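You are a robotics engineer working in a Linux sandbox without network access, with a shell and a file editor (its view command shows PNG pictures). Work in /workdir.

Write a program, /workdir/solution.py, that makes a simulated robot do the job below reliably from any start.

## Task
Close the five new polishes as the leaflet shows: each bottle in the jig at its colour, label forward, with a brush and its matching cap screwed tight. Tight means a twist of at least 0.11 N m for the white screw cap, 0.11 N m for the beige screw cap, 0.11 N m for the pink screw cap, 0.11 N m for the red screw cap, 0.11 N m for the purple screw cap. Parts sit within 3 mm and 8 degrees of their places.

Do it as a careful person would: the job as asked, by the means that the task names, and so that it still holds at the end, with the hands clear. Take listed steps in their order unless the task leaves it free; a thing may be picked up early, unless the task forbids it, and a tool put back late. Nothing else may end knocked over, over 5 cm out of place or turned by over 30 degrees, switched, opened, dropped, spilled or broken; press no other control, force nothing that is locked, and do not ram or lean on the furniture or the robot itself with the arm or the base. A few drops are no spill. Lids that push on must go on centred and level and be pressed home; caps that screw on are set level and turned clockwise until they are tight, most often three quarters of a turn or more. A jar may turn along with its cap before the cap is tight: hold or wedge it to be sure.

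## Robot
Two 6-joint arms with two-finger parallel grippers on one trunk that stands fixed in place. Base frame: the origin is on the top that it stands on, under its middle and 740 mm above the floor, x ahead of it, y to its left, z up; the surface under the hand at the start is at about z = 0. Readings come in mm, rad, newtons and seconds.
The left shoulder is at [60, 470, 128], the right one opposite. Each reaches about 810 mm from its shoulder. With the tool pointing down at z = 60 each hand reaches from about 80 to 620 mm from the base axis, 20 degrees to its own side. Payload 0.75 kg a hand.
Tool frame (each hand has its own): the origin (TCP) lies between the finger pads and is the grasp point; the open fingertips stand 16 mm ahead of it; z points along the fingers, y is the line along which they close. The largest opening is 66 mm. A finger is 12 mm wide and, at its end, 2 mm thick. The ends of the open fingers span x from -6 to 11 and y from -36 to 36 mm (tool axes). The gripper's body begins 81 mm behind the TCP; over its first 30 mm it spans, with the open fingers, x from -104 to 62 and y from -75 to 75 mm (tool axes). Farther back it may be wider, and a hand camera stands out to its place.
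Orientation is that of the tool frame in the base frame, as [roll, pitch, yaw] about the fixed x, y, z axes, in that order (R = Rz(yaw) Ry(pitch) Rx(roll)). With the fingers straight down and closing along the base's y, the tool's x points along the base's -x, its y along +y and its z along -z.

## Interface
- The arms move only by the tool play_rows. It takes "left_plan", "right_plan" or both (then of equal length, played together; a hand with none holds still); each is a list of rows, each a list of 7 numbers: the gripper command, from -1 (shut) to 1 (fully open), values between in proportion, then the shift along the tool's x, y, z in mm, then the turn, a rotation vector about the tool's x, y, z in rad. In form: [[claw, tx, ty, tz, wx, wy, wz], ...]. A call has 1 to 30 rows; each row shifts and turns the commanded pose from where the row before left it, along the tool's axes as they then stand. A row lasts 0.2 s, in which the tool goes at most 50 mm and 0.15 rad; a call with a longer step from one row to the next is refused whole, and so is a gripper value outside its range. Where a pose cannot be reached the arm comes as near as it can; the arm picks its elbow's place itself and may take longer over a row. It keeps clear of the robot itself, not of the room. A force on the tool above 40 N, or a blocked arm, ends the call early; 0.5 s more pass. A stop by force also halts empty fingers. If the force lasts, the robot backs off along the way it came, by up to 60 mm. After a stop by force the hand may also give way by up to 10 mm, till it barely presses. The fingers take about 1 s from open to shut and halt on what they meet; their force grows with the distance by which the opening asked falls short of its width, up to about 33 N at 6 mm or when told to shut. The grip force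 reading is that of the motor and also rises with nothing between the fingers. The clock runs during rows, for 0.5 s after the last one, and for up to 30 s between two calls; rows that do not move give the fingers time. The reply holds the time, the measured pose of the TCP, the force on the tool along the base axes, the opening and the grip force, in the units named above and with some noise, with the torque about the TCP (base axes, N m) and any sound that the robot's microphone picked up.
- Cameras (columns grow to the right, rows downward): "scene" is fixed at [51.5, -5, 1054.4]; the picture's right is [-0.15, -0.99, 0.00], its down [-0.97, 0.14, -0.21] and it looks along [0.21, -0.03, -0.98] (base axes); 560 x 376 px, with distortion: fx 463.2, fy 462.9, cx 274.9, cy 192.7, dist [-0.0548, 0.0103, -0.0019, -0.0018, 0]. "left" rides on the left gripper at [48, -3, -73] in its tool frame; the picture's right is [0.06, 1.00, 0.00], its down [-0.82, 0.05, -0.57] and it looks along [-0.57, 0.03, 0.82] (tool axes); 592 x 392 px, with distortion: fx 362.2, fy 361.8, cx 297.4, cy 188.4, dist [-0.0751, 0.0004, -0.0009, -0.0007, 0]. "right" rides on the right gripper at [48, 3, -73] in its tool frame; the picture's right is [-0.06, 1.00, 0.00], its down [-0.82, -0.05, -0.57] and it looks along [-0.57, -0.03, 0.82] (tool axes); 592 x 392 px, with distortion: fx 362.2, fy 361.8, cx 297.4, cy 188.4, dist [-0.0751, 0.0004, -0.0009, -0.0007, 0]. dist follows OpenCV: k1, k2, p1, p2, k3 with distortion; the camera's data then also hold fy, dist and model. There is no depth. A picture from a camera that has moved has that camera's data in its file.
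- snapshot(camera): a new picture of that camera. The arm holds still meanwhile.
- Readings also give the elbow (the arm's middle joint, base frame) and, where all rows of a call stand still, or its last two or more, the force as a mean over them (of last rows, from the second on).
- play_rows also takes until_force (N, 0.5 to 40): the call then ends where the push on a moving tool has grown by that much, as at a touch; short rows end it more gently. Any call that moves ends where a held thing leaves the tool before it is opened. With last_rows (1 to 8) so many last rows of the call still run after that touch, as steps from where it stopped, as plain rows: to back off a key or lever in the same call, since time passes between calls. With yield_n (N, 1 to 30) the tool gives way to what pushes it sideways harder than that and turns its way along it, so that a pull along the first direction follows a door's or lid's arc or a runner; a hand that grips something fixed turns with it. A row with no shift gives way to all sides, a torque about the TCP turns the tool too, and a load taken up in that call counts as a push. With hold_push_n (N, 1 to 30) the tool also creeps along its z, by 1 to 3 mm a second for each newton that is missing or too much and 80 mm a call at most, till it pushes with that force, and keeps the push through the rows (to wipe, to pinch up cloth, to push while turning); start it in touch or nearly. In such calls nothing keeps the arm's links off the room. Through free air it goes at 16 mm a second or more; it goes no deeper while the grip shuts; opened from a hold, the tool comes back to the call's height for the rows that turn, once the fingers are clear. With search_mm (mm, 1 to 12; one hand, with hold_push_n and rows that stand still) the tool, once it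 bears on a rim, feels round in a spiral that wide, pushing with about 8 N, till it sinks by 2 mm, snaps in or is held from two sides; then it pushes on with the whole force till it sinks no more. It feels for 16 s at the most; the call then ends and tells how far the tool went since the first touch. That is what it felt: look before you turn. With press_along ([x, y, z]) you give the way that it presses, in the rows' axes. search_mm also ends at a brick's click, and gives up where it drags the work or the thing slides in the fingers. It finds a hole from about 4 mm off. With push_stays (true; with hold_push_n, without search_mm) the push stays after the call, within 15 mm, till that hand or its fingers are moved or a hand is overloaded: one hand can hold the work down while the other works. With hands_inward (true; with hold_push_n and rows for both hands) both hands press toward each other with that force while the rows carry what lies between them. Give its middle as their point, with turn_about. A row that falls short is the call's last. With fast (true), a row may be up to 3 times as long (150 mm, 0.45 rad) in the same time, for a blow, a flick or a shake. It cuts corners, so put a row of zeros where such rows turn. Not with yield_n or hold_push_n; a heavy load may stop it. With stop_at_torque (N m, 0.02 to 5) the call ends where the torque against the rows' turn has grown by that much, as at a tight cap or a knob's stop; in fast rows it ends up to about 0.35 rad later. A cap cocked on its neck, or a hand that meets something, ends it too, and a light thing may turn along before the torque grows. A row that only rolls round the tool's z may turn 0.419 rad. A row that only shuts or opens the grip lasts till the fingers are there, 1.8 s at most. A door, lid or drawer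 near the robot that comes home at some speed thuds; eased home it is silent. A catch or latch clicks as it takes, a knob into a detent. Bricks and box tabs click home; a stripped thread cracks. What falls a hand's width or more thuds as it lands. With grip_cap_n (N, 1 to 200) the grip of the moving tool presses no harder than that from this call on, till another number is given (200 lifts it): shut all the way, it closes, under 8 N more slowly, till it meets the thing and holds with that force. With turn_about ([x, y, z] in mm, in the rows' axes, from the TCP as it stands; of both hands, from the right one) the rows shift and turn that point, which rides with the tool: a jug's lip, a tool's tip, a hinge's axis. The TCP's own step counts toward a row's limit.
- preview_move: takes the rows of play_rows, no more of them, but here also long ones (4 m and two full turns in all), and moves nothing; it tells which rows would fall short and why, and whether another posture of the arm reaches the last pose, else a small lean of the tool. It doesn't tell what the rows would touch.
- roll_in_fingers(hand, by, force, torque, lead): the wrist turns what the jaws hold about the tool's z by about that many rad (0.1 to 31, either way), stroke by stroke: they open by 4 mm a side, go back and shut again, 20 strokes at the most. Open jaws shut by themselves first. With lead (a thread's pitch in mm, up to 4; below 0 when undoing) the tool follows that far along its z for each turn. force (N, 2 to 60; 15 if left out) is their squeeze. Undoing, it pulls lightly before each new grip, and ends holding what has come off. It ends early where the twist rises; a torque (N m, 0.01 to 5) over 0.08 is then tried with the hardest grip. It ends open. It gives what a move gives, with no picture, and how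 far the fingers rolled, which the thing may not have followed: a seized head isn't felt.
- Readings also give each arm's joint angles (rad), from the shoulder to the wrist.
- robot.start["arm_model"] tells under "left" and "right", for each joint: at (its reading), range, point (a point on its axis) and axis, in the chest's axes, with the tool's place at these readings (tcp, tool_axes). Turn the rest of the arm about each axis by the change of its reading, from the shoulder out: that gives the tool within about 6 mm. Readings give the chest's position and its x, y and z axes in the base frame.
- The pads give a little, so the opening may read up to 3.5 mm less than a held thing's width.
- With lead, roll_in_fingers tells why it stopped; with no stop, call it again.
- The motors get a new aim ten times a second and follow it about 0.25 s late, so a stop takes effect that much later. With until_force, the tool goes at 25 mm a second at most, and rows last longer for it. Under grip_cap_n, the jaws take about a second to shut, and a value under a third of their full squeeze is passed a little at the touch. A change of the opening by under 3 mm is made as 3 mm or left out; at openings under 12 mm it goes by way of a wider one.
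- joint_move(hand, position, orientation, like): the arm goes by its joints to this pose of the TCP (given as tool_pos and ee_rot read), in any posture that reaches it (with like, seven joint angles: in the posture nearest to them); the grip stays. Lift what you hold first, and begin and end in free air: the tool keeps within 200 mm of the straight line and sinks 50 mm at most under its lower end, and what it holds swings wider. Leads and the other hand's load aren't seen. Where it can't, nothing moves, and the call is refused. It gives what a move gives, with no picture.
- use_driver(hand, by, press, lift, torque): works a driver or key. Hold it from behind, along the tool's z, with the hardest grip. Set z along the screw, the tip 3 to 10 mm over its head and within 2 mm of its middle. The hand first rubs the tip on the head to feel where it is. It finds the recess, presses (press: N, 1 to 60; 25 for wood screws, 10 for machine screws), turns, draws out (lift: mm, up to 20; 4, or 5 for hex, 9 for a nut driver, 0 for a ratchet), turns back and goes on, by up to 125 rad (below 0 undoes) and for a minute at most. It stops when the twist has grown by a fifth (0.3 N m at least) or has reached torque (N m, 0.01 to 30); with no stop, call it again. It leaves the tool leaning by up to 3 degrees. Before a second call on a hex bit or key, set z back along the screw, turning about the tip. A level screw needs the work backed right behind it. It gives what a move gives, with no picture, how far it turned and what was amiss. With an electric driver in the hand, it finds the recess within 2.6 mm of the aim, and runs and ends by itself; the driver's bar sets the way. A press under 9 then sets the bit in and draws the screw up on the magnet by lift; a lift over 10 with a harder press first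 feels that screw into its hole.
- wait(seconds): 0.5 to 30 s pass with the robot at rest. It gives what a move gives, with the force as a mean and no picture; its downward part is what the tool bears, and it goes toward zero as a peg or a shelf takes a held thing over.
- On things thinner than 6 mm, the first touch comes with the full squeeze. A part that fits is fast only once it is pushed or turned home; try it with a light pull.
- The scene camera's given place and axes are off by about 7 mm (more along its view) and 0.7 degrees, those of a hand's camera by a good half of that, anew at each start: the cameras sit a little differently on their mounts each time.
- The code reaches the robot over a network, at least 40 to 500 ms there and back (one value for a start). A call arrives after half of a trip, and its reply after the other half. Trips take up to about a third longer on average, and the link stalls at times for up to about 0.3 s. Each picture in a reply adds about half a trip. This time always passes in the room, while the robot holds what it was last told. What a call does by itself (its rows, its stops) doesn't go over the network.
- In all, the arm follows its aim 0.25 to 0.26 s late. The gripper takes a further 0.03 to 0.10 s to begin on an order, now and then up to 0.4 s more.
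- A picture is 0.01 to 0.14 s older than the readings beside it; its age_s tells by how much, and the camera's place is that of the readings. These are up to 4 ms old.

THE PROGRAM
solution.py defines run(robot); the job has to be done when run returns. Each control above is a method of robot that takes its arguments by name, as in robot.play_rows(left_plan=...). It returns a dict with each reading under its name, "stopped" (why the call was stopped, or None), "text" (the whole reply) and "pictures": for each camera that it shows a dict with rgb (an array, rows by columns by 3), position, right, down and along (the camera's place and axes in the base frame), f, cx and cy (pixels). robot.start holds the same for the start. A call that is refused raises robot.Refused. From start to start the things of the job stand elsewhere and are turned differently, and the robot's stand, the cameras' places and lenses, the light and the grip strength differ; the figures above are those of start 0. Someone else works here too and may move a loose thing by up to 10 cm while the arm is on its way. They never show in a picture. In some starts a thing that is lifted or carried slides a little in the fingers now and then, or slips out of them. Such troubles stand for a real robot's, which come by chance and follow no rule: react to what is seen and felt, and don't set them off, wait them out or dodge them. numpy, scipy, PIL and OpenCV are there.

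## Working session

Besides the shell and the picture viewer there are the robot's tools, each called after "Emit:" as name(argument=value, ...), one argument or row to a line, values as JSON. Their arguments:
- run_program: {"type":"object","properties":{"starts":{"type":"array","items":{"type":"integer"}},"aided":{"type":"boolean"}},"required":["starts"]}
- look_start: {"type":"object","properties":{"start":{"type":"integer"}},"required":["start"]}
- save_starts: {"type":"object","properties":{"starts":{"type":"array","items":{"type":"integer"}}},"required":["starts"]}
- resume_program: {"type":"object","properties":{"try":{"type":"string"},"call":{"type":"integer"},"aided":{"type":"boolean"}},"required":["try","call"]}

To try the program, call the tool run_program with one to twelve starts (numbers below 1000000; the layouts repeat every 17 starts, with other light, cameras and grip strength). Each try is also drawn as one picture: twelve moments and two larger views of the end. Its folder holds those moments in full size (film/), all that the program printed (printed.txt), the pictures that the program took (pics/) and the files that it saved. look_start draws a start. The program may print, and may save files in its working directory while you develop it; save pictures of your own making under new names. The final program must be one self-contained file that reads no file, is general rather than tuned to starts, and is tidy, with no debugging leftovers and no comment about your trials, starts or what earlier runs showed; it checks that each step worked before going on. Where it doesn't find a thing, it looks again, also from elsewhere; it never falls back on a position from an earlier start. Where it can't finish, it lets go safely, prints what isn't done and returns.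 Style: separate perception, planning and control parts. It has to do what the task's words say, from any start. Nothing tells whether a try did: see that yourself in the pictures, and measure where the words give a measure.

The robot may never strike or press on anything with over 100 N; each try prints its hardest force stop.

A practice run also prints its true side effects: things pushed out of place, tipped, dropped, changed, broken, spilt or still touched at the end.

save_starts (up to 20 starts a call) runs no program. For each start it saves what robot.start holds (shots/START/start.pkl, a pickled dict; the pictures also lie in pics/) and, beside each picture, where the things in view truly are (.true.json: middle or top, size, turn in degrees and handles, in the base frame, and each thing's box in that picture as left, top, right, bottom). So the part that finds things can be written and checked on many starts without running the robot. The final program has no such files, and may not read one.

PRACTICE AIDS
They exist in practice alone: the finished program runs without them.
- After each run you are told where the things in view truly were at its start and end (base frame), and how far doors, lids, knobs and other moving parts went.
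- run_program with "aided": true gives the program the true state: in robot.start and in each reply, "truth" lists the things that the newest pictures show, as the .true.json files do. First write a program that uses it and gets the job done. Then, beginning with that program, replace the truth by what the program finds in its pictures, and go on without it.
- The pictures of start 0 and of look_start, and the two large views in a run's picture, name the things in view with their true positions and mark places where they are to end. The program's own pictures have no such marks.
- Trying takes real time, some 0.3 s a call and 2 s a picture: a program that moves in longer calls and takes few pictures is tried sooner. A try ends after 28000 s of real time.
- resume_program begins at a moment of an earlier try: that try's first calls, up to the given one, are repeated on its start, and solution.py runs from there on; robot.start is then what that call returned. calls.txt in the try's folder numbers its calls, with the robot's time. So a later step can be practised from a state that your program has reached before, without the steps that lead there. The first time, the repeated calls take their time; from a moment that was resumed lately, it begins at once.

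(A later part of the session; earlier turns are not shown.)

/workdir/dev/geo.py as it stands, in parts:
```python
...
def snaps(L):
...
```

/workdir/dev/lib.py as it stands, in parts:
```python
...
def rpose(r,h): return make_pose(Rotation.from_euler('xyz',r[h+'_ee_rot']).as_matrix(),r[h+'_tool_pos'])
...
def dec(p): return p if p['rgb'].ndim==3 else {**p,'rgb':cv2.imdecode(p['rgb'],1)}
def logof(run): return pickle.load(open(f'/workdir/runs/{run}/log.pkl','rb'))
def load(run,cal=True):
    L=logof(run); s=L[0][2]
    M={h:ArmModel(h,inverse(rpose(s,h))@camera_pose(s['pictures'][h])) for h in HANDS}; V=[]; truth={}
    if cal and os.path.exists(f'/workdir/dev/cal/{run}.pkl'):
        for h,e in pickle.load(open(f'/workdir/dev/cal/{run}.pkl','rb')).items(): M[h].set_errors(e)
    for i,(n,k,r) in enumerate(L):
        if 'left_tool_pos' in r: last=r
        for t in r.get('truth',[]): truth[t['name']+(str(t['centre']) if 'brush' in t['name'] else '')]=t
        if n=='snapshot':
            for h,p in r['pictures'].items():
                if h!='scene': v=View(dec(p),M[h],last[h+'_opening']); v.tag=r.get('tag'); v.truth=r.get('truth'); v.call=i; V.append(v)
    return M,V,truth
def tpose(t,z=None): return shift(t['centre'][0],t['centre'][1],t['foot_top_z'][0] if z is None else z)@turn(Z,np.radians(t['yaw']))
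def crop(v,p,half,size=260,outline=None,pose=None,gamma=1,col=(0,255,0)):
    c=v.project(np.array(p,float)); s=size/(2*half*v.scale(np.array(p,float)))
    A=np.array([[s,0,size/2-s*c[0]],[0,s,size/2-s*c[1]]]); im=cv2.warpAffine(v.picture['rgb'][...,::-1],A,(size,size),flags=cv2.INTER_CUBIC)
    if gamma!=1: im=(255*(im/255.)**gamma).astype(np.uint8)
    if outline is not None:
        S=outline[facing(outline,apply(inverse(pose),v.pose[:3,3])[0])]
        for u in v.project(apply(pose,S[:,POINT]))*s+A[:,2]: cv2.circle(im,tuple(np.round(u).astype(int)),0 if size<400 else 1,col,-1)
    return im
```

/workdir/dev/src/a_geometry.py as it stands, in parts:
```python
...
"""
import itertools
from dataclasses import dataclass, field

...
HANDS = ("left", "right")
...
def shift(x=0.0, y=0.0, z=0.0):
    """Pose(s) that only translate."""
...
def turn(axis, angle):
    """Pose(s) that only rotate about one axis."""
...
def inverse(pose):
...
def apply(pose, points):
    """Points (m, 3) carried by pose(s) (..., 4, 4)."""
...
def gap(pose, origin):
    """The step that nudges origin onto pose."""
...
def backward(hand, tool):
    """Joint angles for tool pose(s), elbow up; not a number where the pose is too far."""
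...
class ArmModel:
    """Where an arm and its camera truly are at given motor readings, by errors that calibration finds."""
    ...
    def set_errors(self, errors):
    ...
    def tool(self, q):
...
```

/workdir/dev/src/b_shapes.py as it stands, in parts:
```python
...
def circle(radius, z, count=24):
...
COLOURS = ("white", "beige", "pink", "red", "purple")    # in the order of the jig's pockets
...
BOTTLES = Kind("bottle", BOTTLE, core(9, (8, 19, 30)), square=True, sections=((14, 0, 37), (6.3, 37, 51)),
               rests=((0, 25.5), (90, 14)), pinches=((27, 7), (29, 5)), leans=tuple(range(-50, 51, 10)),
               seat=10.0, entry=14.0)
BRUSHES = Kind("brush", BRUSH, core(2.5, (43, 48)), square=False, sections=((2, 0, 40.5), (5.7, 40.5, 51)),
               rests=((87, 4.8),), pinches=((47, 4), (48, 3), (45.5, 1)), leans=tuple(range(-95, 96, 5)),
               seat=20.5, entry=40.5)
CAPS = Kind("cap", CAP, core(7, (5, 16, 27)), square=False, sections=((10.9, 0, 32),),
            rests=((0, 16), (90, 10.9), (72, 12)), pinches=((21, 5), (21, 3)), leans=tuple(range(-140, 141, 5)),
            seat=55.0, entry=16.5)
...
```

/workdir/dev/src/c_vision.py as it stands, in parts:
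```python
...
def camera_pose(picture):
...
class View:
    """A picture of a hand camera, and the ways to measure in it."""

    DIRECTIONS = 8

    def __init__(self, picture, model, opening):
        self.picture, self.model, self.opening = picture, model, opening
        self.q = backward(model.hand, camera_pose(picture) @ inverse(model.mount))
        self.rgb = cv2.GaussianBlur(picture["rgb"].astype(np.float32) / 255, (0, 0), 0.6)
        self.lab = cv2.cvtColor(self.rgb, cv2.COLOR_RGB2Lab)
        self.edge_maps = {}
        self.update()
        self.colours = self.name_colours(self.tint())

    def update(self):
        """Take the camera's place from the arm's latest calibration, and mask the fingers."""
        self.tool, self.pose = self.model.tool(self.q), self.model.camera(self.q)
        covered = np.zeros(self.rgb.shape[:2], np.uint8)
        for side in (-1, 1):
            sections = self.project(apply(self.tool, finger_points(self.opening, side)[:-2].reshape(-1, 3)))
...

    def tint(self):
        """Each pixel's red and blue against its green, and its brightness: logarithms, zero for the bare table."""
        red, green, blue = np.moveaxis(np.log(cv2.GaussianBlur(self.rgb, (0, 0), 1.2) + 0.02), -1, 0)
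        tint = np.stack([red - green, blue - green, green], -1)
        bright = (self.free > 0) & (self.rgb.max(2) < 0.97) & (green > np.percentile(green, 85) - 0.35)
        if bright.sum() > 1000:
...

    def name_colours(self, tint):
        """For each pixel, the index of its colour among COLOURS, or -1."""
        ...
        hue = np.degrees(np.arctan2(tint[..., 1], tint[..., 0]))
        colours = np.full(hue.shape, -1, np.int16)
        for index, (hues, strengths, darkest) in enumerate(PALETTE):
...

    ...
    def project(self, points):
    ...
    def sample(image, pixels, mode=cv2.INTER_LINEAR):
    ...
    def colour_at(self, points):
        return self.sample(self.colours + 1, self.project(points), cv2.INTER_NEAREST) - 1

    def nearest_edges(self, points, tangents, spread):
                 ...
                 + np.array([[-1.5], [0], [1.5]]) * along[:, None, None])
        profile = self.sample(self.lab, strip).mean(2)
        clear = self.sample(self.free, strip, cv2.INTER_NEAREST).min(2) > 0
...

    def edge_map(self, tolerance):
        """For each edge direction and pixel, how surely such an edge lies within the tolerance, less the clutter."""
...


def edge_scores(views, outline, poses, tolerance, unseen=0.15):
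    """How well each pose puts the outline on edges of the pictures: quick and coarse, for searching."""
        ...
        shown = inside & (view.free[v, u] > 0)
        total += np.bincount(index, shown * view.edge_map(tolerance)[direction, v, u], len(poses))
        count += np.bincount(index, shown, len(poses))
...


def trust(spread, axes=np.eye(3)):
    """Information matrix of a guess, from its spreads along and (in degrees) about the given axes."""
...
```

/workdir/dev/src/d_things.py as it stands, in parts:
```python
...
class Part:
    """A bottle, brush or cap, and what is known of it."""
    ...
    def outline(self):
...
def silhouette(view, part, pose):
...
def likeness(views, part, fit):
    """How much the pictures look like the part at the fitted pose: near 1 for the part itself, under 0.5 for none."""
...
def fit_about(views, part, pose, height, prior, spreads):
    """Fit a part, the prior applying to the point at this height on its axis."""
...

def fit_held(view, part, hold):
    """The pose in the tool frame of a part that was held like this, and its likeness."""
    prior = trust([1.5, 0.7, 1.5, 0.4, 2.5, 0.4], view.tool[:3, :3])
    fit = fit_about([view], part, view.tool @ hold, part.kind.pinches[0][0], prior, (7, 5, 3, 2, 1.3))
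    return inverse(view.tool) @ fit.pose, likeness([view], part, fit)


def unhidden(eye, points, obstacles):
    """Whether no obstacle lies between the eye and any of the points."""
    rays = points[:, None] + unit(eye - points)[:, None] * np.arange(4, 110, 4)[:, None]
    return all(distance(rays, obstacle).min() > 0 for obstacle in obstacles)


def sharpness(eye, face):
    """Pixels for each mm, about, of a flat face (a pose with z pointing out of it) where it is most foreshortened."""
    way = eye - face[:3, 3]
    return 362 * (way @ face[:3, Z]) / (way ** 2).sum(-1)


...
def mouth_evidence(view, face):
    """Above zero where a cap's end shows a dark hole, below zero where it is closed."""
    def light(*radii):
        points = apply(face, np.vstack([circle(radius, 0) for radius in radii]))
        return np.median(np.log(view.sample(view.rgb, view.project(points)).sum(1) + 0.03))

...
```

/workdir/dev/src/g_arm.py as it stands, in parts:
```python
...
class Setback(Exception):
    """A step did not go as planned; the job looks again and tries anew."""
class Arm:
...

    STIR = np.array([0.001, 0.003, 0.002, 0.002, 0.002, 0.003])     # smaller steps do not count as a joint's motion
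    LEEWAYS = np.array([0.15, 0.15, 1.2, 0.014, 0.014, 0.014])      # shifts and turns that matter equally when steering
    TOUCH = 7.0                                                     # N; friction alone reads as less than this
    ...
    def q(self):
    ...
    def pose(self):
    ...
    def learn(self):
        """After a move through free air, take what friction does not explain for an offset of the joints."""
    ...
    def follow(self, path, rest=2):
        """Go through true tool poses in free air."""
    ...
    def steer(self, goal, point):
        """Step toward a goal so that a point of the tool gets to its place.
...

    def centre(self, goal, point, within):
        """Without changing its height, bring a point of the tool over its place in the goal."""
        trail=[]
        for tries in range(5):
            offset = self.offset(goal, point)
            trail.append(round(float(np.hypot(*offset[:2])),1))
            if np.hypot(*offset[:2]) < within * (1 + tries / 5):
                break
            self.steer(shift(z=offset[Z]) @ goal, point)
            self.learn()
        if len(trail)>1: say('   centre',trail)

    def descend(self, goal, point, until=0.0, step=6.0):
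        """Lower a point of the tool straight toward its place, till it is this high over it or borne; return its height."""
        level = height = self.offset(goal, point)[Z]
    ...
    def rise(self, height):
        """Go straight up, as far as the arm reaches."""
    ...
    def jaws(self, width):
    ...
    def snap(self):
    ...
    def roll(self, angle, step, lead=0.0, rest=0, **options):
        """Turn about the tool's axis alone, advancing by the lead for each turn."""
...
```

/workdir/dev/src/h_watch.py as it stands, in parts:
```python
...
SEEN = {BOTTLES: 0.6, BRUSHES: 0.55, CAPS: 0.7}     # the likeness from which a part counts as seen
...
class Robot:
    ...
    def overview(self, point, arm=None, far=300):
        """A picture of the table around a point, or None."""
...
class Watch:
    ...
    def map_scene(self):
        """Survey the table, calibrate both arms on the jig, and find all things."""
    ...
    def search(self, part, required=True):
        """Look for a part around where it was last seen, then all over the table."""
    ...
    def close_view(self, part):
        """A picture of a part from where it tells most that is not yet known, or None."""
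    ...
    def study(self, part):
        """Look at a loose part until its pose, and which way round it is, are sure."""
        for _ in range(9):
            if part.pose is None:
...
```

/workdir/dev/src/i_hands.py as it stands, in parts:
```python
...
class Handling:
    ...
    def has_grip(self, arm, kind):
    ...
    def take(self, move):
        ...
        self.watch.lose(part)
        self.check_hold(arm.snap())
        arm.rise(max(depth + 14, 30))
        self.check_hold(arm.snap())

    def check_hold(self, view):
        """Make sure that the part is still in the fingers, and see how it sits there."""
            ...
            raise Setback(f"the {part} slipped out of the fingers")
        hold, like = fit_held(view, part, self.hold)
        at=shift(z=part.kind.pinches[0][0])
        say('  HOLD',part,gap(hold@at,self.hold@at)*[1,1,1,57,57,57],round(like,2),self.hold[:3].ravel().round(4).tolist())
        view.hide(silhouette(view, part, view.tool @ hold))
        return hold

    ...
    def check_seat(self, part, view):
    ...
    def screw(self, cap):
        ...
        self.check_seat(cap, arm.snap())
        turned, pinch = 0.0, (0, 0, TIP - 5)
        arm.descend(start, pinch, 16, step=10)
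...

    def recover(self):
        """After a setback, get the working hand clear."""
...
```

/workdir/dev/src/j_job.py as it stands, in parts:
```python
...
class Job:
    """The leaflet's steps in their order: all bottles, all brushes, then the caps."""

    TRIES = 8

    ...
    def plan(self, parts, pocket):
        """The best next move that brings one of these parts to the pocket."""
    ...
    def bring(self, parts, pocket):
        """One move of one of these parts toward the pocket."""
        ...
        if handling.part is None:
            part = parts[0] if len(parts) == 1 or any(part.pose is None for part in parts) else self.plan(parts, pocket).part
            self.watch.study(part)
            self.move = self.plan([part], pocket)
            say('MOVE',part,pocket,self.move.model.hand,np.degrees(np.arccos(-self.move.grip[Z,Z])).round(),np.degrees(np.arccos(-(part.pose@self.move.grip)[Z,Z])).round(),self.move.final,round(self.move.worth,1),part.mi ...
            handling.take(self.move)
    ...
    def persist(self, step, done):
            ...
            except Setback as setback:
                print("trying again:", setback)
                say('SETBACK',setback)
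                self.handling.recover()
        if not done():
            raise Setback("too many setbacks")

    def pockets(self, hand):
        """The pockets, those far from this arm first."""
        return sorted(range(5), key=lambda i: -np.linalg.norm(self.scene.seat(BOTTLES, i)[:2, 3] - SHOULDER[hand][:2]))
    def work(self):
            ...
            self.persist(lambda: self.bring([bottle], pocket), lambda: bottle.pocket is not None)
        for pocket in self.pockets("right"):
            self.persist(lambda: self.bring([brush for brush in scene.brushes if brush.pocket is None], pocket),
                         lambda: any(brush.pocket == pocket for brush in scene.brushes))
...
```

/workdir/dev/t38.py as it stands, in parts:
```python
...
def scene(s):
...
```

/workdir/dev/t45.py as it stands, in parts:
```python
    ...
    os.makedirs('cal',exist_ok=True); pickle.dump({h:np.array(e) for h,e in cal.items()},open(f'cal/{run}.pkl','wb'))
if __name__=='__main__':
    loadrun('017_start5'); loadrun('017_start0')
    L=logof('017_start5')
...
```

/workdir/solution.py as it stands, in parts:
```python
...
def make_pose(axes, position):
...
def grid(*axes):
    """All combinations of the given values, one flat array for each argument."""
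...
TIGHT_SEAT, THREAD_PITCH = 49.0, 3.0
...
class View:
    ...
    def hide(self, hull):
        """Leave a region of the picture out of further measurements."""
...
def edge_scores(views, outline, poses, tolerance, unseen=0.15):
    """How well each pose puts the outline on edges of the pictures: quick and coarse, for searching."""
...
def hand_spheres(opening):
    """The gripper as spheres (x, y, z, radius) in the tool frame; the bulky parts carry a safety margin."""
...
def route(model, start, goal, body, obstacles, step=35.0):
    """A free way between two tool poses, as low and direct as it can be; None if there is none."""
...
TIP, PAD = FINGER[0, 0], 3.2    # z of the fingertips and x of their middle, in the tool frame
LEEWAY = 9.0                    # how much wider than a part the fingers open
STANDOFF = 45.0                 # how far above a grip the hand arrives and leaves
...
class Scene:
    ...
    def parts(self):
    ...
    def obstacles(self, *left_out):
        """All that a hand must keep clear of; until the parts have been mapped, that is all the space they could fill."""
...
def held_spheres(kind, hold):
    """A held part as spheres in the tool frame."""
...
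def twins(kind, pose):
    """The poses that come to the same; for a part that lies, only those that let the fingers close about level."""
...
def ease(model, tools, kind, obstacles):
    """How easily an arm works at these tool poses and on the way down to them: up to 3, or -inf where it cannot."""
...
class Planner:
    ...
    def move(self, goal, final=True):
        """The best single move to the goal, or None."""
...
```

```bash
cd /workdir/runs; for d in 013_* 014_* 012_*; do echo $d $(stat -c %y $d/solution.py | cut -c12-19) $(ls -l --time-style=full-iso $d/pics | sed -n '8p' | awk '{print $7}' | cut -c1-8) $(stat -c %y $d/log.pkl | cut -c12-19) $(tail -1 $d/calls.txt | cut -c1-60); done; cd /workdir/dev; cat > t46.py <<'E'
from lib import *
import collections
L=logof('017_start0')
t0=0; T=collections.Counter(); N=collections.Counter()
for n,k,r in L[1:]:
    if 't' in r:
        rows=len(k.get('left_plan',k.get('right_plan',[])))
        key=(n,min(rows,8)); T[key]+=r['t']-t0; N[key]+=1; t0=r['t']
    else: N[(n,0)]+=1
for k in sorted(N): print(k,N[k],round(T[k]))
print(L[300][2].keys())
E
python t46.py; grep -n "MOVE\|SCREWED\|MAP" ../runs/017_start0/out.txt | cut -c1-60 | head -5; sed -n '76p;300p;500p' ../runs/017_start0/calls.txt | cut -c1-100
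```

```text
013_start1 14:35:31 00:00:00 14:38:08 98 173.3 s snapshot
013_start11 14:35:32 00:00:00 14:37:59 99 154.3 s snapshot
013_start12 14:35:52 00:00:00 14:38:33 101 169.7 s snapshot
013_start13 14:35:47 00:00:00 14:38:44 100 202.6 s snapshot
013_start14 14:36:17 00:00:00 14:38:47 100 157.2 s snapshot
013_start16 14:35:33 00:00:00 14:38:16 101 176.4 s snapshot
013_start2 14:35:52 00:00:00 14:38:15 99 143.0 s snapshot
013_start4 14:36:16 00:00:00 14:38:49 95 168.1 s snapshot
013_start5 14:35:51 00:00:00 14:38:28 98 174.4 s snapshot
013_start7 14:35:58 00:00:00 14:38:35 97 161.5 s snapshot
013_start9 14:35:33 00:00:00 14:37:44 98 139.2 s snapshot
014_start0 15:32:54 00:00:00 15:50:02 845 1246.1 s play_rows
014_start5 15:32:54 00:00:00 15:33:49 54 97.2 s play_rows
012_start0 14:33:01 00:00:00 14:34:43 84 137.8 s snapshot
012_start15 14:33:02 00:00:00 14:34:48 85 143.4 s snapshot
('play_rows', 1) 1 1
('play_rows', 3) 439 656
('play_rows', 4) 96 176
('play_rows', 5) 11 24
('play_rows', 6) 6 16
('play_rows', 7) 29 66
('play_rows', 8) 145 722
('snapshot', 0) 206 0
dict_keys(['stopped', 'text', 't', 'left_tool_pos', 'left_ee_rot', 'left_force', 'left_mean force', 'left_moment', 'left_opening', 'left_grasp_force', 'left_joint angles', 'left_elbow', 'right_tool_pos', 'right_ee_rot', 'right_force', 'right_mean force', 'right_moment', 'right_opening', 'right_grasp_force', 'right_joint angles', 'right_elbow', "right joints allow a turn about the tool's z of", 'chest position', 'chest axes', 'truth', 'pictures'])
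39:[76] MAP jig [300.8    4.49] -89.44853995562438 leaflet [
65:[87] MOVE purple bottle 4 left 20.0 20.0 True 2.8 [272.8 
95:[125] MOVE red bottle 3 left 10.0 10.0 True 2.9 [320.33 2
120:[160] MOVE pink bottle 2 left 0.0 0.0 True 3.0 [296.34 3
159:[207] MOVE beige bottle 1 left nan 0.0 True 3.0 [344.87 
76 144.1 s snapshot
300 511.1 s play_rows
500 824.2 s snapshot
```

```bash
cd /workdir/dev; cat > t47.py <<'E'
from lib import *
L=logof('017_start0')
for a,b,h in ((637,645,'left'),(709,722,'left'),(779,793,'right'),(851,859,'right'),(917,931,'right')):
    aim=None
    for i in range(a,b):
        n,k,r=L[i]
        if n!='play_rows': continue
        P=rpose(r,h); q=backward(h,P); rows=np.array(k[h+'_plan'])
        if r['stopped']: aim=q[5]
        elif aim is not None: aim+=rows[:,6].sum()
        print(i,round(q[5],3),None if aim is None else round(aim-q[5],3),round(-np.dot(r[h+'_moment'],P[:3,Z]),2),r[h+'_opening'],r[h+'_grasp_force'],[ (t['yaw']) for t in r.get('truth',[]) if 'screw' in t['name'] and t['centre'][2]>60])
    print()
# noise of the idle arm's twist
tw=[-np.dot(r['left_moment'],rpose(r,'left')[:3,Z]) for n,k,r in L[320:500] if n=='play_rows']; print(np.mean(tw),np.std(tw))
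E
python t47.py
```

```text
637 -2.794 None 0.0 33.3 0.0 [67.0]
638 -2.795 None -0.01 20.4 33.3 [66.0]
639 -1.151 0.0 0.02 20.4 33.1 [-28.0]
640 -1.117 0.006 -0.01 20.4 33.1 [-30.0]
641 -1.081 0.01 0.01 20.4 33.4 [-32.0]
642 -1.057 0.026 0.19 20.4 33.6 [-33.0]
643 -1.02 0.029 0.21 20.4 33.1 [-35.0]
644 -0.995 0.003 0.02 32.4 0.2 [-35.0]

709 -2.795 None -0.03 32.7 0.1 [-35.0, -102.0]
710 -2.795 None -0.01 20.7 33.1 [-35.0, -102.0]
711 -1.191 0.0 -0.04 20.4 32.7 [-35.0, 171.0]
712 -1.161 0.01 0.01 20.4 33.3 [-35.0, 169.0]
713 -1.125 0.015 0.06 20.4 32.7 [-35.0, 167.0]
714 -1.097 0.027 0.15 20.4 32.8 [-35.0, 167.0]
715 -1.058 0.028 0.13 20.4 32.7 [-35.0, 166.0]
716 -1.017 0.026 0.19 20.4 32.9 [-35.0, 165.0]
717 -0.978 0.027 0.14 20.4 32.5 [-35.0, 164.0]
718 -0.941 0.031 0.18 20.4 32.9 [-35.0, 162.0]
719 -0.903 0.032 0.17 20.4 33.5 [-35.0, 160.0]
720 -0.865 0.034 0.24 20.4 33.0 [-35.0, 158.0]
721 -0.839 0.008 0.07 33.3 0.1 [-35.0, 159.0]

779 -2.797 None 0.03 33.0 0.1 [-35.0, 159.0, -105.0]
780 -2.797 None -0.02 21.0 32.6 [-35.0, 159.0, -104.0]
781 -1.269 0.0 -0.09 20.7 33.1 [-35.0, 159.0, 173.0]
782 -1.238 0.009 0.01 20.7 33.4 [-35.0, 159.0, 171.0]
783 -1.207 0.018 0.04 20.7 32.6 [-35.0, 159.0, 169.0]
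784 -1.178 0.029 0.09 20.7 33.2 [-35.0, 159.0, 168.0]
785 -1.135 0.026 0.09 20.7 32.8 [-35.0, 159.0, 167.0]
786 -1.096 0.027 0.16 20.7 32.6 [-35.0, 159.0, 166.0]
787 -1.06 0.031 0.14 20.7 33.3 [-35.0, 159.0, 164.0]
788 -1.015 0.026 0.15 20.4 32.7 [-35.0, 159.0, 163.0]
789 -0.98 0.031 0.16 20.4 33.2 [-35.0, 159.0, 161.0]
790 -0.944 0.035 0.18 20.4 32.9 [-35.0, 159.0, 159.0]
791 -0.906 0.036 0.2 20.4 33.1 [-35.0, 159.0, 157.0]
792 -0.879 0.01 0.02 32.4 0.2 [-35.0, 159.0, 158.0]

851 -2.797 None -0.04 32.7 0.1 [-35.0, 159.0, 158.0, -39.0]
852 -2.797 None 0.01 20.4 32.8 [-35.0, 159.0, 158.0, -38.0]
853 -1.205 0.0 -0.05 20.4 33.5 [-35.0, 159.0, 158.0, -129.0]
854 -1.174 0.008 0.06 20.4 32.9 [-35.0, 159.0, 158.0, -131.0]
855 -1.145 0.02 0.16 20.4 32.8 [-35.0, 159.0, 158.0, -132.0]
856 -1.11 0.025 0.18 20.4 33.1 [-35.0, 159.0, 158.0, -134.0]
857 -1.071 0.026 0.19 20.4 32.9 [-35.0, 159.0, 158.0, -136.0]
858 -1.045 -0.001 -0.03 33.3 0.1 [-35.0, 159.0, 158.0, -136.0]

917 -2.801 None 0.01 32.7 0.1 [-35.0, 159.0, 158.0, -136.0, 6.0]
918 -2.801 None -0.04 20.7 32.8 [-35.0, 159.0, 158.0, -136.0, 6.0]
919 -1.177 0.0 -0.0 20.7 33.1 [-35.0, 159.0, 158.0, -136.0, -84.0]
920 -1.146 0.009 0.01 20.7 33.1 [-35.0, 159.0, 158.0, -136.0, -86.0]
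921 -1.104 0.006 -0.0 20.7 33.1 [-35.0, 159.0, 158.0, -136.0, -89.0]
922 -1.08 0.023 0.16 20.7 32.7 [-35.0, 159.0, 158.0, -136.0, -90.0]
923 -1.042 0.025 0.11 20.7 32.4 [-35.0, 159.0, 158.0, -136.0, -91.0]
924 -0.997 0.02 0.12 20.7 33.0 [-35.0, 159.0, 158.0, -136.0, -91.0]
925 -0.959 0.021 0.14 20.4 33.1 [-35.0, 159.0, 158.0, -136.0, -91.0]
926 -0.924 0.026 0.16 20.4 32.8 [-35.0, 159.0, 158.0, -136.0, -91.0]
927 -0.881 0.024 0.16 20.4 33.0 [-35.0, 159.0, 158.0, -136.0, -92.0]
928 -0.84 0.023 0.16 20.4 32.6 [-35.0, 159.0, 158.0, -136.0, -94.0]
929 -0.807 0.03 0.21 20.4 32.5 [-35.0, 159.0, 158.0, -136.0, -95.0]
930 -0.784 0.007 -0.02 32.4 0.1 [-35.0, 159.0, 158.0, -136.0, -95.0]

0.003922158762443492 0.01913777309781391
```

```bash
cd /workdir/dev; cp -r src src_017; python - <<'E'
import re
def sub(f,a,b,n=1):
    s=open('src/'+f).read(); assert s.count(a)>=1,(f,a); open('src/'+f,'w').write(s.replace(a,b) if n==0 else s.replace(a,b,n))
sub('a_geometry.py','import itertools\n','import functools\nimport itertools\n')
sub('c_vision.py','''        self.rgb = cv2.GaussianBlur(picture["rgb"].astype(np.float32) / 255, (0, 0), 0.6)
        self.lab = cv2.cvtColor(self.rgb, cv2.COLOR_RGB2Lab)
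        self.edge_maps = {}
        self.update()
        self.colours = self.name_colours(self.tint())
''','''        self.lab = np.round(cv2.cvtColor(self.rgb, cv2.COLOR_RGB2Lab) / self.LAB_UNIT).astype(np.int16)
        self.update()
        self.colours = self.name_colours(self.tint())

    @property
    def rgb(self):
        return cv2.GaussianBlur(self.picture["rgb"].astype(np.float32) / 255, (0, 0), 0.6)
''')
sub('c_vision.py','    DIRECTIONS = 8\n','    DIRECTIONS, LAB_UNIT = 8, 0.01\n')
sub('c_vision.py','np.zeros(self.rgb.shape[:2], np.uint8)','np.zeros(self.lab.shape[:2], np.uint8)')
sub('c_vision.py','''        red, green, blue = np.moveaxis(np.log(cv2.GaussianBlur(self.rgb, (0, 0), 1.2) + 0.02), -1, 0)''','''        rgb = self.rgb
        red, green, blue = np.moveaxis(np.log(cv2.GaussianBlur(rgb, (0, 0), 1.2) + 0.02), -1, 0)''')
sub('c_vision.py','(self.rgb.max(2) < 0.97)','(rgb.max(2) < 0.97)')
sub('c_vision.py','np.full(hue.shape, -1, np.int16)','np.full(hue.shape, -1, np.int8)')
sub('c_vision.py','return self.sample(self.colours + 1, self.project(points), cv2.INTER_NEAREST) - 1','return self.sample(self.colours + 1, self.project(points), cv2.INTER_NEAREST) - 1')
sub('c_vision.py','profile = self.sample(self.lab, strip).mean(2)','profile = self.sample(self.lab, strip).mean(2) * self.LAB_UNIT')
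s=open('src/c_vision.py').read()
a=s.index('    def edge_map(self'); b=s.index('def edge_scores')
s=s[:a]+'''    @functools.lru_cache(maxsize=8)
    def edge_map(self, tolerance):
        """For each edge direction and pixel, how surely (in per cent) such an edge lies near, less the clutter."""
        gx, gy = (cv2.Sobel(self.lab, cv2.CV_32F, *order, scale=self.LAB_UNIT / 8) for order in ((1, 0), (0, 1)))
        tensor = ((gx + 1j * gy) ** 2).sum(2)
        strength = np.abs(tensor) / (np.abs(tensor) + 2.5 ** 2) * cv2.erode(self.free, np.ones((3, 3)))
        angle, maps = np.angle(-tensor), []
        for k in range(self.DIRECTIONS):
            agree = np.maximum(np.cos(angle - 2 * np.pi * k / self.DIRECTIONS), 0) ** 2
            wide = cv2.dilate(cv2.blur(strength * agree, (2, 2)), np.ones((tolerance | 1,) * 2))
            maps.append(cv2.GaussianBlur(wide, (0, 0), tolerance / 3))
        clutter = 0.7 * cv2.GaussianBlur(np.mean(maps, 0), (0, 0), 2 + tolerance)
        return np.array([np.round(100 * (one - clutter)).astype(np.int8) for one in maps])


'''+s[b:]
s=s.replace("view.edge_map(tolerance)[direction, v, u], len(poses))","view.edge_map(tolerance)[direction, v, u] / 100, len(poses))")
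open('src/c_vision.py','w').write(s)
sub('d_things.py','''    def light(*radii):
        points = apply(face, np.vstack([circle(radius, 0) for radius in radii]))''','''    def light(*radii):
        points = apply(face, np.vstack([circle(radius, 0) for radius in radii]))''')
E
cat > devlog.py <<'E'


import pickle as _pk, time as _tm
_N=[0]; _OUT=open('out.txt','w'); _LOGF=open('log.pkl','wb'); _TRUTH={}
np.set_printoptions(precision=2,suppress=True,linewidth=200,legacy='1.25')
def say(*a): print(f'[{_N[0]-1}]',*a,file=_OUT,flush=True)
def _log(n,k,r):
    r=dict(r); r['pictures']={c:{**p,'rgb':cv2.imencode('.png',p['rgb'])[1]} for c,p in r.get('pictures',{}).items()}
    _pk.dump((n,k,r),_LOGF); _LOGF.flush(); _N[0]+=1
    if 'truth' in r: _TRUTH['last']=r['truth']
class _Spy:
    def __init__(s,r): s.r=r; s.start=r.start; s.Refused=r.Refused; _log('start',{},r.start)
    def __getattr__(s,n):
        f=getattr(s.r,n)
        def g(**k):
            r=f(**k); _log(n,k,r)
            if r.get('stopped') or 'sound' in r.get('text',''): say('   !!',str(r.get('stopped'))[:75],[l for l in r['text'].split('\n') if 'sound' in l])
            return r
        return g
_run=run
def run(robot):
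    t=_tm.process_time()
    try: _run(_Spy(robot))
    except Exception:
        import traceback; say(traceback.format_exc()); raise
    finally:
        import resource; say('cpu',_tm.process_time()-t,'MB',resource.getrusage(0).ru_maxrss//1024)
E
python - <<'E'
s=open('/workdir/dev/lib.py').read()
s=s.replace("def logof(run): return pickle.load(open(f'/workdir/runs/{run}/log.pkl','rb'))","""def logof(run):
    f=open(f'/workdir/runs/{run}/log.pkl','rb'); L=[]
    try:
        while True: L.append(pickle.load(f))
    except (EOFError,pickle.UnpicklingError): pass
    return L[0] if isinstance(L[0],list) else L
def outof(run): return open(f'/workdir/runs/{run}/out.txt').read()
def calof(run):
    import ast,re
    return {h:np.array(e) for h,e in ast.literal_eval(re.findall(r'CAL (.*)',outof(run))[-1]).items()}
class Run:
    def __init__(s,run):
        s.name=run; s.L=logof(run); st=s.L[0][2]; s.out=outof(run)
        s.M={h:ArmModel(h,inverse(rpose(st,h))@camera_pose(st['pictures'][h])) for h in HANDS}
        for h,e in calof(run).items(): s.M[h].set_errors(e)
        s.snaps=[i for i,(n,k,r) in enumerate(s.L) if n=='snapshot']
        for i in s.snaps[:36:3]: s.view(i)
        import re
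        m=re.search(r'MAP jig \\[(.*?)\\] (\\S+)',s.out); s.jig=shift(*map(float,m.group(1).split()))@turn(Z,np.radians(float(m.group(2))))
    def view(s,i):
        h=s.L[i][1]['camera']; last=next(r for n,k,r in s.L[i::-1] if 'left_opening' in r)
        v=View(dec(s.L[i][2]['pictures'][h]),s.M[h],last[h+'_opening']); v.call=i; v.truth=s.L[i][2].get('truth'); return v""")
open('/workdir/dev/lib.py','w').write(s)
E
cat > t48.py <<'E'
from lib import *
import re,ast
def holds(run):
    R=Run(run); out=[]
    for m in re.finditer(r'\[(\d+)\]   HOLD (.*?) \[(.*?)\] (\S+) (\[.*\])',R.out):
        name=m.group(2); kind=BRUSHES if name=='brush' else BOTTLES if 'bottle' in name else CAPS
        part=Part(kind,0 if name=='brush' else COLOURS.index(name.split()[0]))
        H=np.vstack([np.array(ast.literal_eval(m.group(5))).reshape(3,4),[0,0,0,1]]); u,_,vt=np.linalg.svd(H[:3,:3]); H[:3,:3]=u@vt
        out.append((int(m.group(1)),part,H))
    return R,out
if __name__=='__main__':
  for run in ('017_start0','017_start5'):
    R,hs=holds(run); ims=[]
    for i,part,H in hs:
        if part.kind is not BOTTLES: continue
        v=R.view(i); at=shift(z=part.kind.pinches[0][0]); res=[]
        for pr,sp in (([1.5,.7,1.5,.4,2.5,.4],(7,5,3,2,1.3)),([1,.5,1,.3,.7,.3],(4,3,2,1.3)),([1,.5,1,.3,1.5,.3],(3,2,1.3))):
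            f=fit_about([v],part,v.tool@H,part.kind.pinches[0][0],trust(pr,v.tool[:3,:3]),sp); h=inverse(v.tool)@f.pose
            res.append(f"{(gap(h@at,H@at)*[1,1,1,57,57,57])[[0,2,4]]} {f.quality:.2f}")
        print(i,part,*res,sep=' | ')
E
python t48.py | head -70
```

```text
101 | purple bottle | [-0.54  0.46  0.55] 0.50 | [-0.41  0.17  0.19] 0.50 | [-0.44  0.3   0.43] 0.49
103 | purple bottle | [-0.75  0.66  0.2 ] 0.51 | [-0.68  0.51  0.08] 0.51 | [-0.67  0.52  0.07] 0.51
105 | purple bottle | [-0.58  0.35 -0.02] 0.58 | [-0.55  0.29 -0.05] 0.59 | [-0.55  0.28 -0.1 ] 0.58
108 | purple bottle | [-0.55  0.34  0.03] 0.57 | [-0.51  0.26 -0.03] 0.57 | [-0.51  0.26 -0.05] 0.57
114 | purple bottle | [-0.36  0.34  0.89] 0.56 | [-0.26  0.06  0.4 ] 0.55 | [-0.3   0.19  0.7 ] 0.56
139 | red bottle | [-0.09  0.13 -0.51] 0.57 | [-0.13  0.24 -0.27] 0.56 | [-0.08  0.12 -0.48] 0.57
141 | red bottle | [-0.25  0.37 -0.37] 0.50 | [-0.26  0.38 -0.21] 0.50 | [-0.23  0.31 -0.37] 0.50
143 | red bottle | [-0.35  0.48 -0.38] 0.62 | [-0.36  0.49 -0.26] 0.62 | [-0.34  0.43 -0.39] 0.61
146 | red bottle | [-0.35  0.43 -0.36] 0.60 | [-0.35  0.42 -0.27] 0.59 | [-0.32  0.36 -0.39] 0.60
149 | red bottle | [-0.2   0.15 -0.3 ] 0.60 | [-0.21  0.18 -0.23] 0.59 | [-0.2   0.14 -0.3 ] 0.59
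173 | pink bottle | [-1.74 -0.3  -3.87] 0.53 | [-0.53 -0.44 -0.63] 0.54 | [-0.46 -0.65 -0.93] 0.54
175 | pink bottle | [-1.48  0.01 -2.51] 0.51 | [-0.66 -0.21 -0.54] 0.55 | [-0.6  -0.37 -0.75] 0.55
177 | pink bottle | [-0.67 -0.21 -0.73] 0.59 | [-0.71 -0.06 -0.48] 0.59 | [-0.67 -0.17 -0.67] 0.59
180 | pink bottle | [-0.02  0.2   2.08] 0.59 | [-0.64 -0.14 -0.39] 0.60 | [-0.1   0.04  1.6 ] 0.60
182 | pink bottle | [0.59 0.48 4.23] 0.57 | [-0.5  -0.45 -0.59] 0.57 | [-0.45 -0.59 -0.82] 0.56
191 | pink bottle | [-0.65 -0.3  -0.97] 0.63 | [-0.7  -0.12 -0.63] 0.62 | [-0.65 -0.27 -0.91] 0.63
195 | pink bottle | [-0.61 -0.31 -0.71] 0.62 | [-0.65 -0.16 -0.47] 0.61 | [-0.62 -0.26 -0.66] 0.62
198 | pink bottle | [0.05 0.18 2.1 ] 0.60 | [-0.61 -0.23 -0.53] 0.60 | [ 0.05 -0.04  1.74] 0.60
219 | beige bottle | [-0.21  0.25 -0.46] 0.62 | [-0.23  0.3  -0.34] 0.62 | [-0.2   0.23 -0.46] 0.62
221 | beige bottle | [-0.28  0.37 -0.37] 0.52 | [-0.29  0.39 -0.28] 0.52 | [-0.25  0.32 -0.39] 0.52
223 | beige bottle | [-0.44  0.55 -0.42] 0.60 | [-0.43  0.55 -0.31] 0.60 | [-0.4   0.47 -0.45] 0.59
227 | beige bottle | [-0.37  0.52 -0.28] 0.60 | [-0.37  0.51 -0.23] 0.60 | [-0.35  0.46 -0.3 ] 0.60
232 | beige bottle | [-0.29  0.39 -0.47] 0.59 | [-0.31  0.45 -0.35] 0.59 | [-0.27  0.34 -0.49] 0.59
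255 | white bottle | [-1.54 -0.56 -4.39] 0.52 | [-0.06 -0.66 -0.46] 0.51 | [-0.02 -0.79 -0.66] 0.51
257 | white bottle | [-1.71 -0.22 -3.97] 0.50 | [-0.08 -0.7  -0.37] 0.51 | [-0.03 -0.82 -0.53] 0.51
259 | white bottle | [-0.53  0.07 -0.31] 0.58 | [-0.52  0.08 -0.23] 0.59 | [-0.5   0.02 -0.3 ] 0.59
263 | white bottle | [-0.47 -0.04 -0.34] 0.57 | [-0.49  0.   -0.23] 0.57 | [-0.45 -0.06 -0.33] 0.57
266 | white bottle | [0.21 0.28 2.42] 0.57 | [-0.46 -0.17 -0.36] 0.60 | [-0.43 -0.26 -0.47] 0.59
274 | white bottle | [-0.5   0.01 -0.16] 0.57 | [-0.49  0.02 -0.12] 0.57 | [-0.48 -0.01 -0.17] 0.57
278 | white bottle | [-0.52  0.03 -0.11] 0.57 | [-0.5   0.01 -0.1 ] 0.58 | [-0.49 -0.02 -0.14] 0.58
283 | white bottle | [-0.01 -0.21  0.88] 0.54 | [-0.15 -0.35  0.18] 0.54 | [-0.09 -0.27  0.51] 0.54
91 | purple bottle | [-2.6   2.04 -3.35] 0.62 | [ 0.21 -0.33 -0.36] 0.63 | [ 0.24 -0.42 -0.53] 0.63
93 | purple bottle | [-2.52  1.6  -3.88] 0.61 | [ 0.1  -0.26 -0.45] 0.60 | [ 0.15 -0.41 -0.75] 0.60
95 | purple bottle | [-0.13  0.2  -0.35] 0.70 | [-0.15  0.23 -0.24] 0.70 | [-0.13  0.18 -0.33] 0.70
98 | purple bottle | [-0.15  0.3  -0.19] 0.70 | [-0.15  0.31 -0.12] 0.70 | [-0.14  0.27 -0.19] 0.70
102 | purple bottle | [0.3  0.2  0.92] 0.69 | [0.09 0.09 0.01] 0.69 | [0.16 0.11 0.28] 0.69
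129 | red bottle | [-0.16 -0.5  -0.27] 0.64 | [-0.22 -0.36 -0.17] 0.63 | [-0.2  -0.37 -0.2 ] 0.64
131 | red bottle | [-0.79 -0.14 -1.34] 0.61 | [-0.35 -0.18 -0.18] 0.63 | [-0.32 -0.24 -0.26] 0.62
133 | red bottle | [-0.35 -0.17 -0.17] 0.71 | [-0.35 -0.15 -0.13] 0.71 | [-0.34 -0.16 -0.18] 0.71
136 | red bottle | [-0.26 -0.28 -0.15] 0.64 | [-0.28 -0.22 -0.11] 0.64 | [-0.26 -0.26 -0.15] 0.64
139 | red bottle | [-0.11 -0.53 -0.32] 0.66 | [-0.17 -0.38 -0.19] 0.66 | [-0.15 -0.44 -0.26] 0.65
166 | pink bottle | [-0.06 -0.42 -0.79] 0.61 | [-0.17 -0.15 -0.47] 0.61 | [-0.1  -0.3  -0.69] 0.61
168 | pink bottle | [-0.25 -0.04 -0.78] 0.62 | [-0.29  0.16 -0.39] 0.62 | [-0.24  0.02 -0.6 ] 0.62
170 | pink bottle | [-0.27  0.21 -0.62] 0.68 | [-0.33  0.31 -0.42] 0.68 | [-0.28  0.22 -0.59] 0.68
173 | pink bottle | [-0.16 -0.04 -0.76] 0.68 | [-0.24  0.13 -0.51] 0.68 | [-0.17 -0.01 -0.72] 0.68
176 | pink bottle | [0.3  0.52 1.82] 0.66 | [-0.12 -0.03 -0.56] 0.69 | [-0.06 -0.17 -0.74] 0.68
186 | pink bottle | [ 0.24 -0.26 -1.03] 0.67 | [ 0.1   0.01 -0.64] 0.67 | [ 0.2  -0.17 -0.93] 0.67
190 | pink bottle | [ 0.35 -0.44 -0.95] 0.69 | [ 0.22 -0.15 -0.58] 0.69 | [ 0.29 -0.32 -0.83] 0.69
193 | pink bottle | [ 0.7  -0.17  0.42] 0.62 | [ 0.33 -0.26 -0.74] 0.68 | [ 0.4  -0.46 -0.98] 0.68
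216 | beige bottle | [-0.09 -0.25 -0.2 ] 0.61 | [-0.12 -0.18 -0.13] 0.61 | [-0.11 -0.21 -0.17] 0.61
218 | beige bottle | [-0.15 -0.03 -0.24] 0.59 | [-0.16  0.   -0.19] 0.59 | [-0.15 -0.03 -0.23] 0.59
220 | beige bottle | [-0.4   0.21  0.03] 0.65 | [-0.36  0.14 -0.02] 0.65 | [-0.36  0.14 -0.02] 0.65
224 | beige bottle | [-0.29  0.15  0.1 ] 0.63 | [-0.26  0.08  0.04] 0.62 | [-0.27  0.12  0.08] 0.62
228 | beige bottle | [ 0.01 -0.38 -0.25] 0.67 | [-0.04 -0.29 -0.18] 0.66 | [-0.01 -0.33 -0.22] 0.66
249 | white bottle | [-0.47  0.03 -0.18] 0.61 | [-0.47  0.03 -0.15] 0.61 | [-0.45 -0.   -0.2 ] 0.61
251 | white bottle | [-0.52  0.12 -0.19] 0.62 | [-0.51  0.09 -0.16] 0.62 | [-0.5   0.07 -0.22] 0.62
```

```bash
cd /workdir/dev; python - <<'E'
def sub(f,a,b):
    s=open('src/'+f).read(); assert s.count(a)==1,(f,a,s.count(a)); open('src/'+f,'w').write(s.replace(a,b))
def between(f,a,b,new):
    s=open('src/'+f).read(); i=s.index(a); j=s.index(b,i) if b else len(s); open('src/'+f,'w').write(s[:i]+new+s[j:])
between('d_things.py','def fit_held','def unhidden','''def fit_held(view, part, hold):
    """The pose in the tool frame of a part that was held like this, its likeness, and whether it has slid."""
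    height = part.kind.pinches[0][0]
    prior = trust([1.0, 0.5, 1.0, 0.3, 0.7, 0.3], view.tool[:3, :3])
    pinch = hold @ shift(z=height)
    x, z, pitch = grid(np.arange(-6, 6.1, 1.0), np.arange(-6, 10.1, 1.0), np.radians(np.arange(-30, 30.1, 2.5)))
    slid = view.tool @ shift(x + pinch[X, 3], pinch[Y, 3], z + pinch[Z, 3]) @ turn(Y, pitch) @ make_pose(hold[:3, :3], [0, 0, 0])
    slid = slid @ shift(z=-height)
    scores = edge_scores([view], part.outline[::4], slid, 3)
    kept, *others = (fit_about([view], part, guess, height, prior, (4, 3, 2, 1.3))
                     for guess in [view.tool @ hold, *slid[np.argsort(-scores)[:3]]])
    best = max(others, key=lambda fit: fit.quality)
    say('     alt',round(kept.quality,2),round(best.quality,2),(gap(inverse(view.tool)@best.pose@shift(z=height),pinch)*[1,1,1,57,57,57])[[0,2,4]])
    fit = best if best.quality > kept.quality + 0.06 else kept
    return inverse(view.tool) @ fit.pose, likeness([view], part, fit), fit is best


''')
sub('i_hands.py','''        self.check_hold(arm.snap())
        arm.rise(max(depth + 14, 30))
        self.check_hold(arm.snap())
''','''        arm.rise(max(depth + 14, 30))
        self.hold = self.check_hold(arm.snap())
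''')
sub('i_hands.py','hold, like = fit_held(view, part, self.hold)','hold, like, slid = fit_held(view, part, self.hold)')
sub('i_hands.py','''        view.hide(silhouette(view, part, view.tool @ hold))
''','''        if slid:
            say('  SLID')
            self.hold = hold
        view.hide(silhouette(view, part, view.tool @ hold))
''')
between('i_hands.py','        turned, pinch = 0.0','    def recover','''        turned, snug, pinch = 0.0, False, (0, 0, TIP - 5)
        arm.descend(start, pinch, 16, step=10)
        arm.centre(start, pinch, 1.0)
        for stroke in range(int(3.2 * 2 * np.pi / span) + 2):
            arm.descend(start, pinch, 1.5 - min(turned * THREAD_PITCH / (2 * np.pi), CAPS.seat - TIGHT_SEAT))
            arm.centre(start, pinch, 1.2 if stroke else 0.8)
            arm.jaws(0)
            if not self.has_grip(arm, CAPS):
                raise Setback(f"the fingers missed the {cap}")
            begin = arm.q[5]
            snug = snug or arm.roll(span, 0.12, THREAD_PITCH, stop_at_torque=0.1) is not None
            say('  stroke',arm.hand,round(arm.q[5]-begin,2),arm.pose[:3,3]-start[:3,3],round(arm.twist,2),arm.reply[arm.hand+'_force'],arm.opening,snug)
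            if snug:
                cap.tight = self.tighten(arm, begin + span + 0.1)
            turned += arm.q[5] - begin
            arm.jaws(CAPS.width + LEEWAY + 2)
            if cap.tight:
                break
            arm.roll(begin - arm.q[5], 0.4, rest=1)
        say('  SCREWED',cap,cap.tight,round(turned/6.283,2))
        cap.pose = shift(z=TIGHT_SEAT - CAPS.seat) @ seat
        arm.rise(STANDOFF)
        self.check_seat(cap, arm.snap())
        if not cap.tight:
            raise Setback(f"the {cap} does not get tight")

    def tighten(self, arm, limit):
        """Turn on in small steps, up to this angle of the wrist; True once the twist is well over what is asked."""
        twists, best = [0.0] * 3, 0.0
        while arm.q[5] < limit and len(twists) < 21 and best < 0.2:
            arm.roll(0.05, 0.05, THREAD_PITCH, rest=1)
            twists.append(arm.twist)
            best = max(best, np.mean(twists[-3:]))
        say('   creep',np.array(twists[3:]))
        return best >= (0.2 if len(twists) < 21 else 0.16)

''')
between('g_arm.py','    def centre(self','    def descend','''    def centre(self, goal, point, within):
        """Without changing its height, bring a point of the tool over its place in the goal."""
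        level = shift(z=self.offset(goal, point)[Z]) @ goal
        trail=[]
        for tries in range(5):
            offset = self.offset(level, point)
            trail.append(f"{np.hypot(*offset[:2]):.1f}/{offset[Z]:.1f}")
            if np.hypot(*offset[:2]) < within * (1 + tries / 5):
                break
            self.steer(level, point)
            self.learn()
        if len(trail)>1: say('   centre',*trail)

''')
sub('g_arm.py','[0.15, 0.15, 1.2, 0.014','[0.2, 0.2, 1.2, 0.014')
sub('j_job.py',"np.degrees(np.arccos(-self.move.grip[Z,Z])).round(),np.degrees(np.arccos(-(part.pose@self.move.grip)[Z,Z])).round()","np.degrees(np.arcsin(np.clip(self.move.grip[Z,X],-1,1))).round(),np.degrees(np.arccos(-0.99999*self.move.grip[Z,Z])).round(),np.degrees(np.arccos(-0.99999*(part.pose@self.move.grip)[Z,Z])).round()")
sub('j_job.py','''        if not done():
            raise Setback("too many setbacks")
''','''        if not done():
            say('SKIP')
            if self.handling.part is not None:
                raise Setback("too many setbacks")
''')
sub('j_job.py','TRIES = 8','TRIES = 5')
sub('j_job.py','''        for pocket in self.pockets("right"):
            self.persist(lambda: self.bring([brush''','''        for pocket in [i for i in self.pockets("right") if scene.bottles[i].pocket is not None]:
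            self.persist(lambda: self.bring([brush''')
sub('j_job.py','''        for pocket in self.pockets("right"):
            cap =''','''        for pocket in [i for i in self.pockets("right") if any(brush.pocket == i for brush in scene.brushes)]:
            cap =''')
sub('j_job.py','''            part = parts[0] if len(parts) == 1 or any(part.pose is None for part in parts) else self.plan(parts, pocket).part''','''            part = parts[0] if len(parts) == 1 or all(part.pose is None for part in parts) else self.plan(parts, pocket).part''')
sub('j_job.py','print("trying again:", setback)','pass')
sub('h_watch.py','for _ in range(9):','for _ in range(6):')
E
cat > exp2.py <<'E'


import os as _os
_START=int(_os.getcwd().split('start')[-1])
def _drops(robot,place_bottles):
    rng=np.random.default_rng(_START)
    job=Job(robot); sc=job.scene; job.watch.map_scene(); H=job.handling
    todo=[]
    if place_bottles:
        for pocket in job.pockets("left"):
            bottle = sc.bottles[pocket]
            job.persist(lambda: job.bring([bottle], pocket), lambda: bottle.pocket is not None)
    else: todo+=[(b,i) for i,b in enumerate(sc.bottles)]
    todo+=[(b,i) for i,b in enumerate(sc.brushes)]+[(b,i) for i,b in enumerate(sc.caps)][:4]
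    for part,pocket in todo:
        try:
            job.watch.study(part); mv=job.plan([part],pocket); H.take(mv); arm=H.arm; kind=part.kind
            goals=twins(kind,mv.goal); worth=ease(arm.model,goals@inverse(H.hold),kind,sc.obstacles()); goal=goals[np.argmax(worth)]
            body=np.vstack([hand_spheres(arm.opening),held_spheres(kind,H.hold)])
            path=route(arm.model,arm.pose,shift(z=max(STANDOFF,kind.entry+14))@goal@inverse(H.hold),body,sc.obstacles())
            n=int(rng.integers(1,len(path)+1))
            if n>2: arm.follow(path[:n-2],rest=0)
            arm.width=kind.width+6; arm.follow(path[max(n-2,0):n],rest=4); H.part=None
            p=arm.pose[:3,3]; say('DROP',part,n,len(path),p); H.recover()
            name='polish brush' if kind is BRUSHES else COLOURS[part.colour]+(' bottle' if kind is BOTTLES else ' screw')
            known=[o.middle for o in sc.parts if o.pose is not None]
            c=None
            for dx,dy in ((0,0),(80,0),(-80,0),(0,90),(0,-90),(-160,0)):
                job.robot.overview(p*[1,1,0]+[dx,dy,0],far=260)
                ts=[t for t in _TRUTH['last'] if name in t['name'] and (kind is not BRUSHES or all(np.linalg.norm(np.array(t['centre'])-k)>14 for k in known))]
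                if ts: t=min(ts,key=lambda t:np.linalg.norm(t['centre']-p)); c=np.array(t['centre']); break
            if c is None: say('NOT SEEN'); continue
            say('FELL',part,t)
            part.pose=shift(*c)@turn(Y,np.radians(t.get('tilt',0)))@inverse(kind.middle); part.oriented=True; part.views=[]
            for k in range(3):
                v=job.watch.close_view(part)
                if v: part.views.append(v); say('CLOSE',part)
            part.views=[]; part.pocket=9
        except Setback as s:
            say('SETBACK',s); H.recover()
            if H.part is not None: H.arm.jaws(40); H.part=None
_plain=_run
def _run(robot):
    if _START>=1000: _drops(robot,_START>=2000)
    else: _plain(robot)
E
sh build.sh; cat exp2.py >> ../solution.py; cat > t49.py <<'E'
from lib import *
from t48 import holds
import resource
R,hs=holds('017_start0'); t=time.time()
for i,part,H in hs[::4]:
    v=R.view(i); print(i,part,end=''); fit_held(v,part,H)
print(time.time()-t,len(hs[::4]))
E
python t49.py
```

```text
1833 ../solution.py
101 purple bottle     alt 0.5 0.49 [-6.22  6.47 27.24]
114 purple bottle     alt 0.55 0.55 [-0.82  1.53  2.24]
146 red bottle     alt 0.59 0.6 [-0.54  0.81 -0.08]
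177 pink bottle     alt 0.59 0.59 [-0.79  0.05 -0.43]
195 pink bottle     alt 0.61 0.61 [0.02 2.03 5.2 ]
223 beige bottle     alt 0.6 0.6 [-0.43  0.55 -0.31]
257 white bottle     alt 0.51 0.53 [-0.7  -1.95 -5.62]
274 white bottle     alt 0.57 0.57 [-0.4  -0.23 -0.23]
313 brush     alt 0.59 0.59 [0.17 0.97 0.13]
354 brush     alt 0.22 0.24 [  4.16   1.06 -25.09]
362 brush     alt 0.64 0.66 [-0.77  3.59  0.54]
399 brush     alt 0.61 0.61 [-0.51  3.78  7.71]
440 brush     alt 0.59 0.63 [ 3.22 -3.92 10.19]
479 brush     alt 0.53 0.62 [ 1.47  8.02 -7.54]
528 white cap     alt 0.47 0.5 [-1.98  4.11 22.46]
541 white cap     alt 0.63 0.54 [-1.95  3.96 22.44]
576 white cap     alt 0.72 0.7 [-0.97  0.06 -0.03]
597 white cap     alt 0.66 0.66 [-1.    0.14  0.01]
668 beige cap     alt 0.77 0.79 [ 0.8  -0.83 -0.1 ]
739 pink cap     alt 0.86 0.84 [-0.57  0.47  0.02]
811 red cap     alt 0.81 0.83 [-1.25  4.03  7.8 ]
872 purple cap     alt 0.7 0.82 [-1.64  4.88  7.68]
884 purple cap     alt 0.84 0.84 [-0.78  0.72 -0.07]
6.100596189498901 23
```

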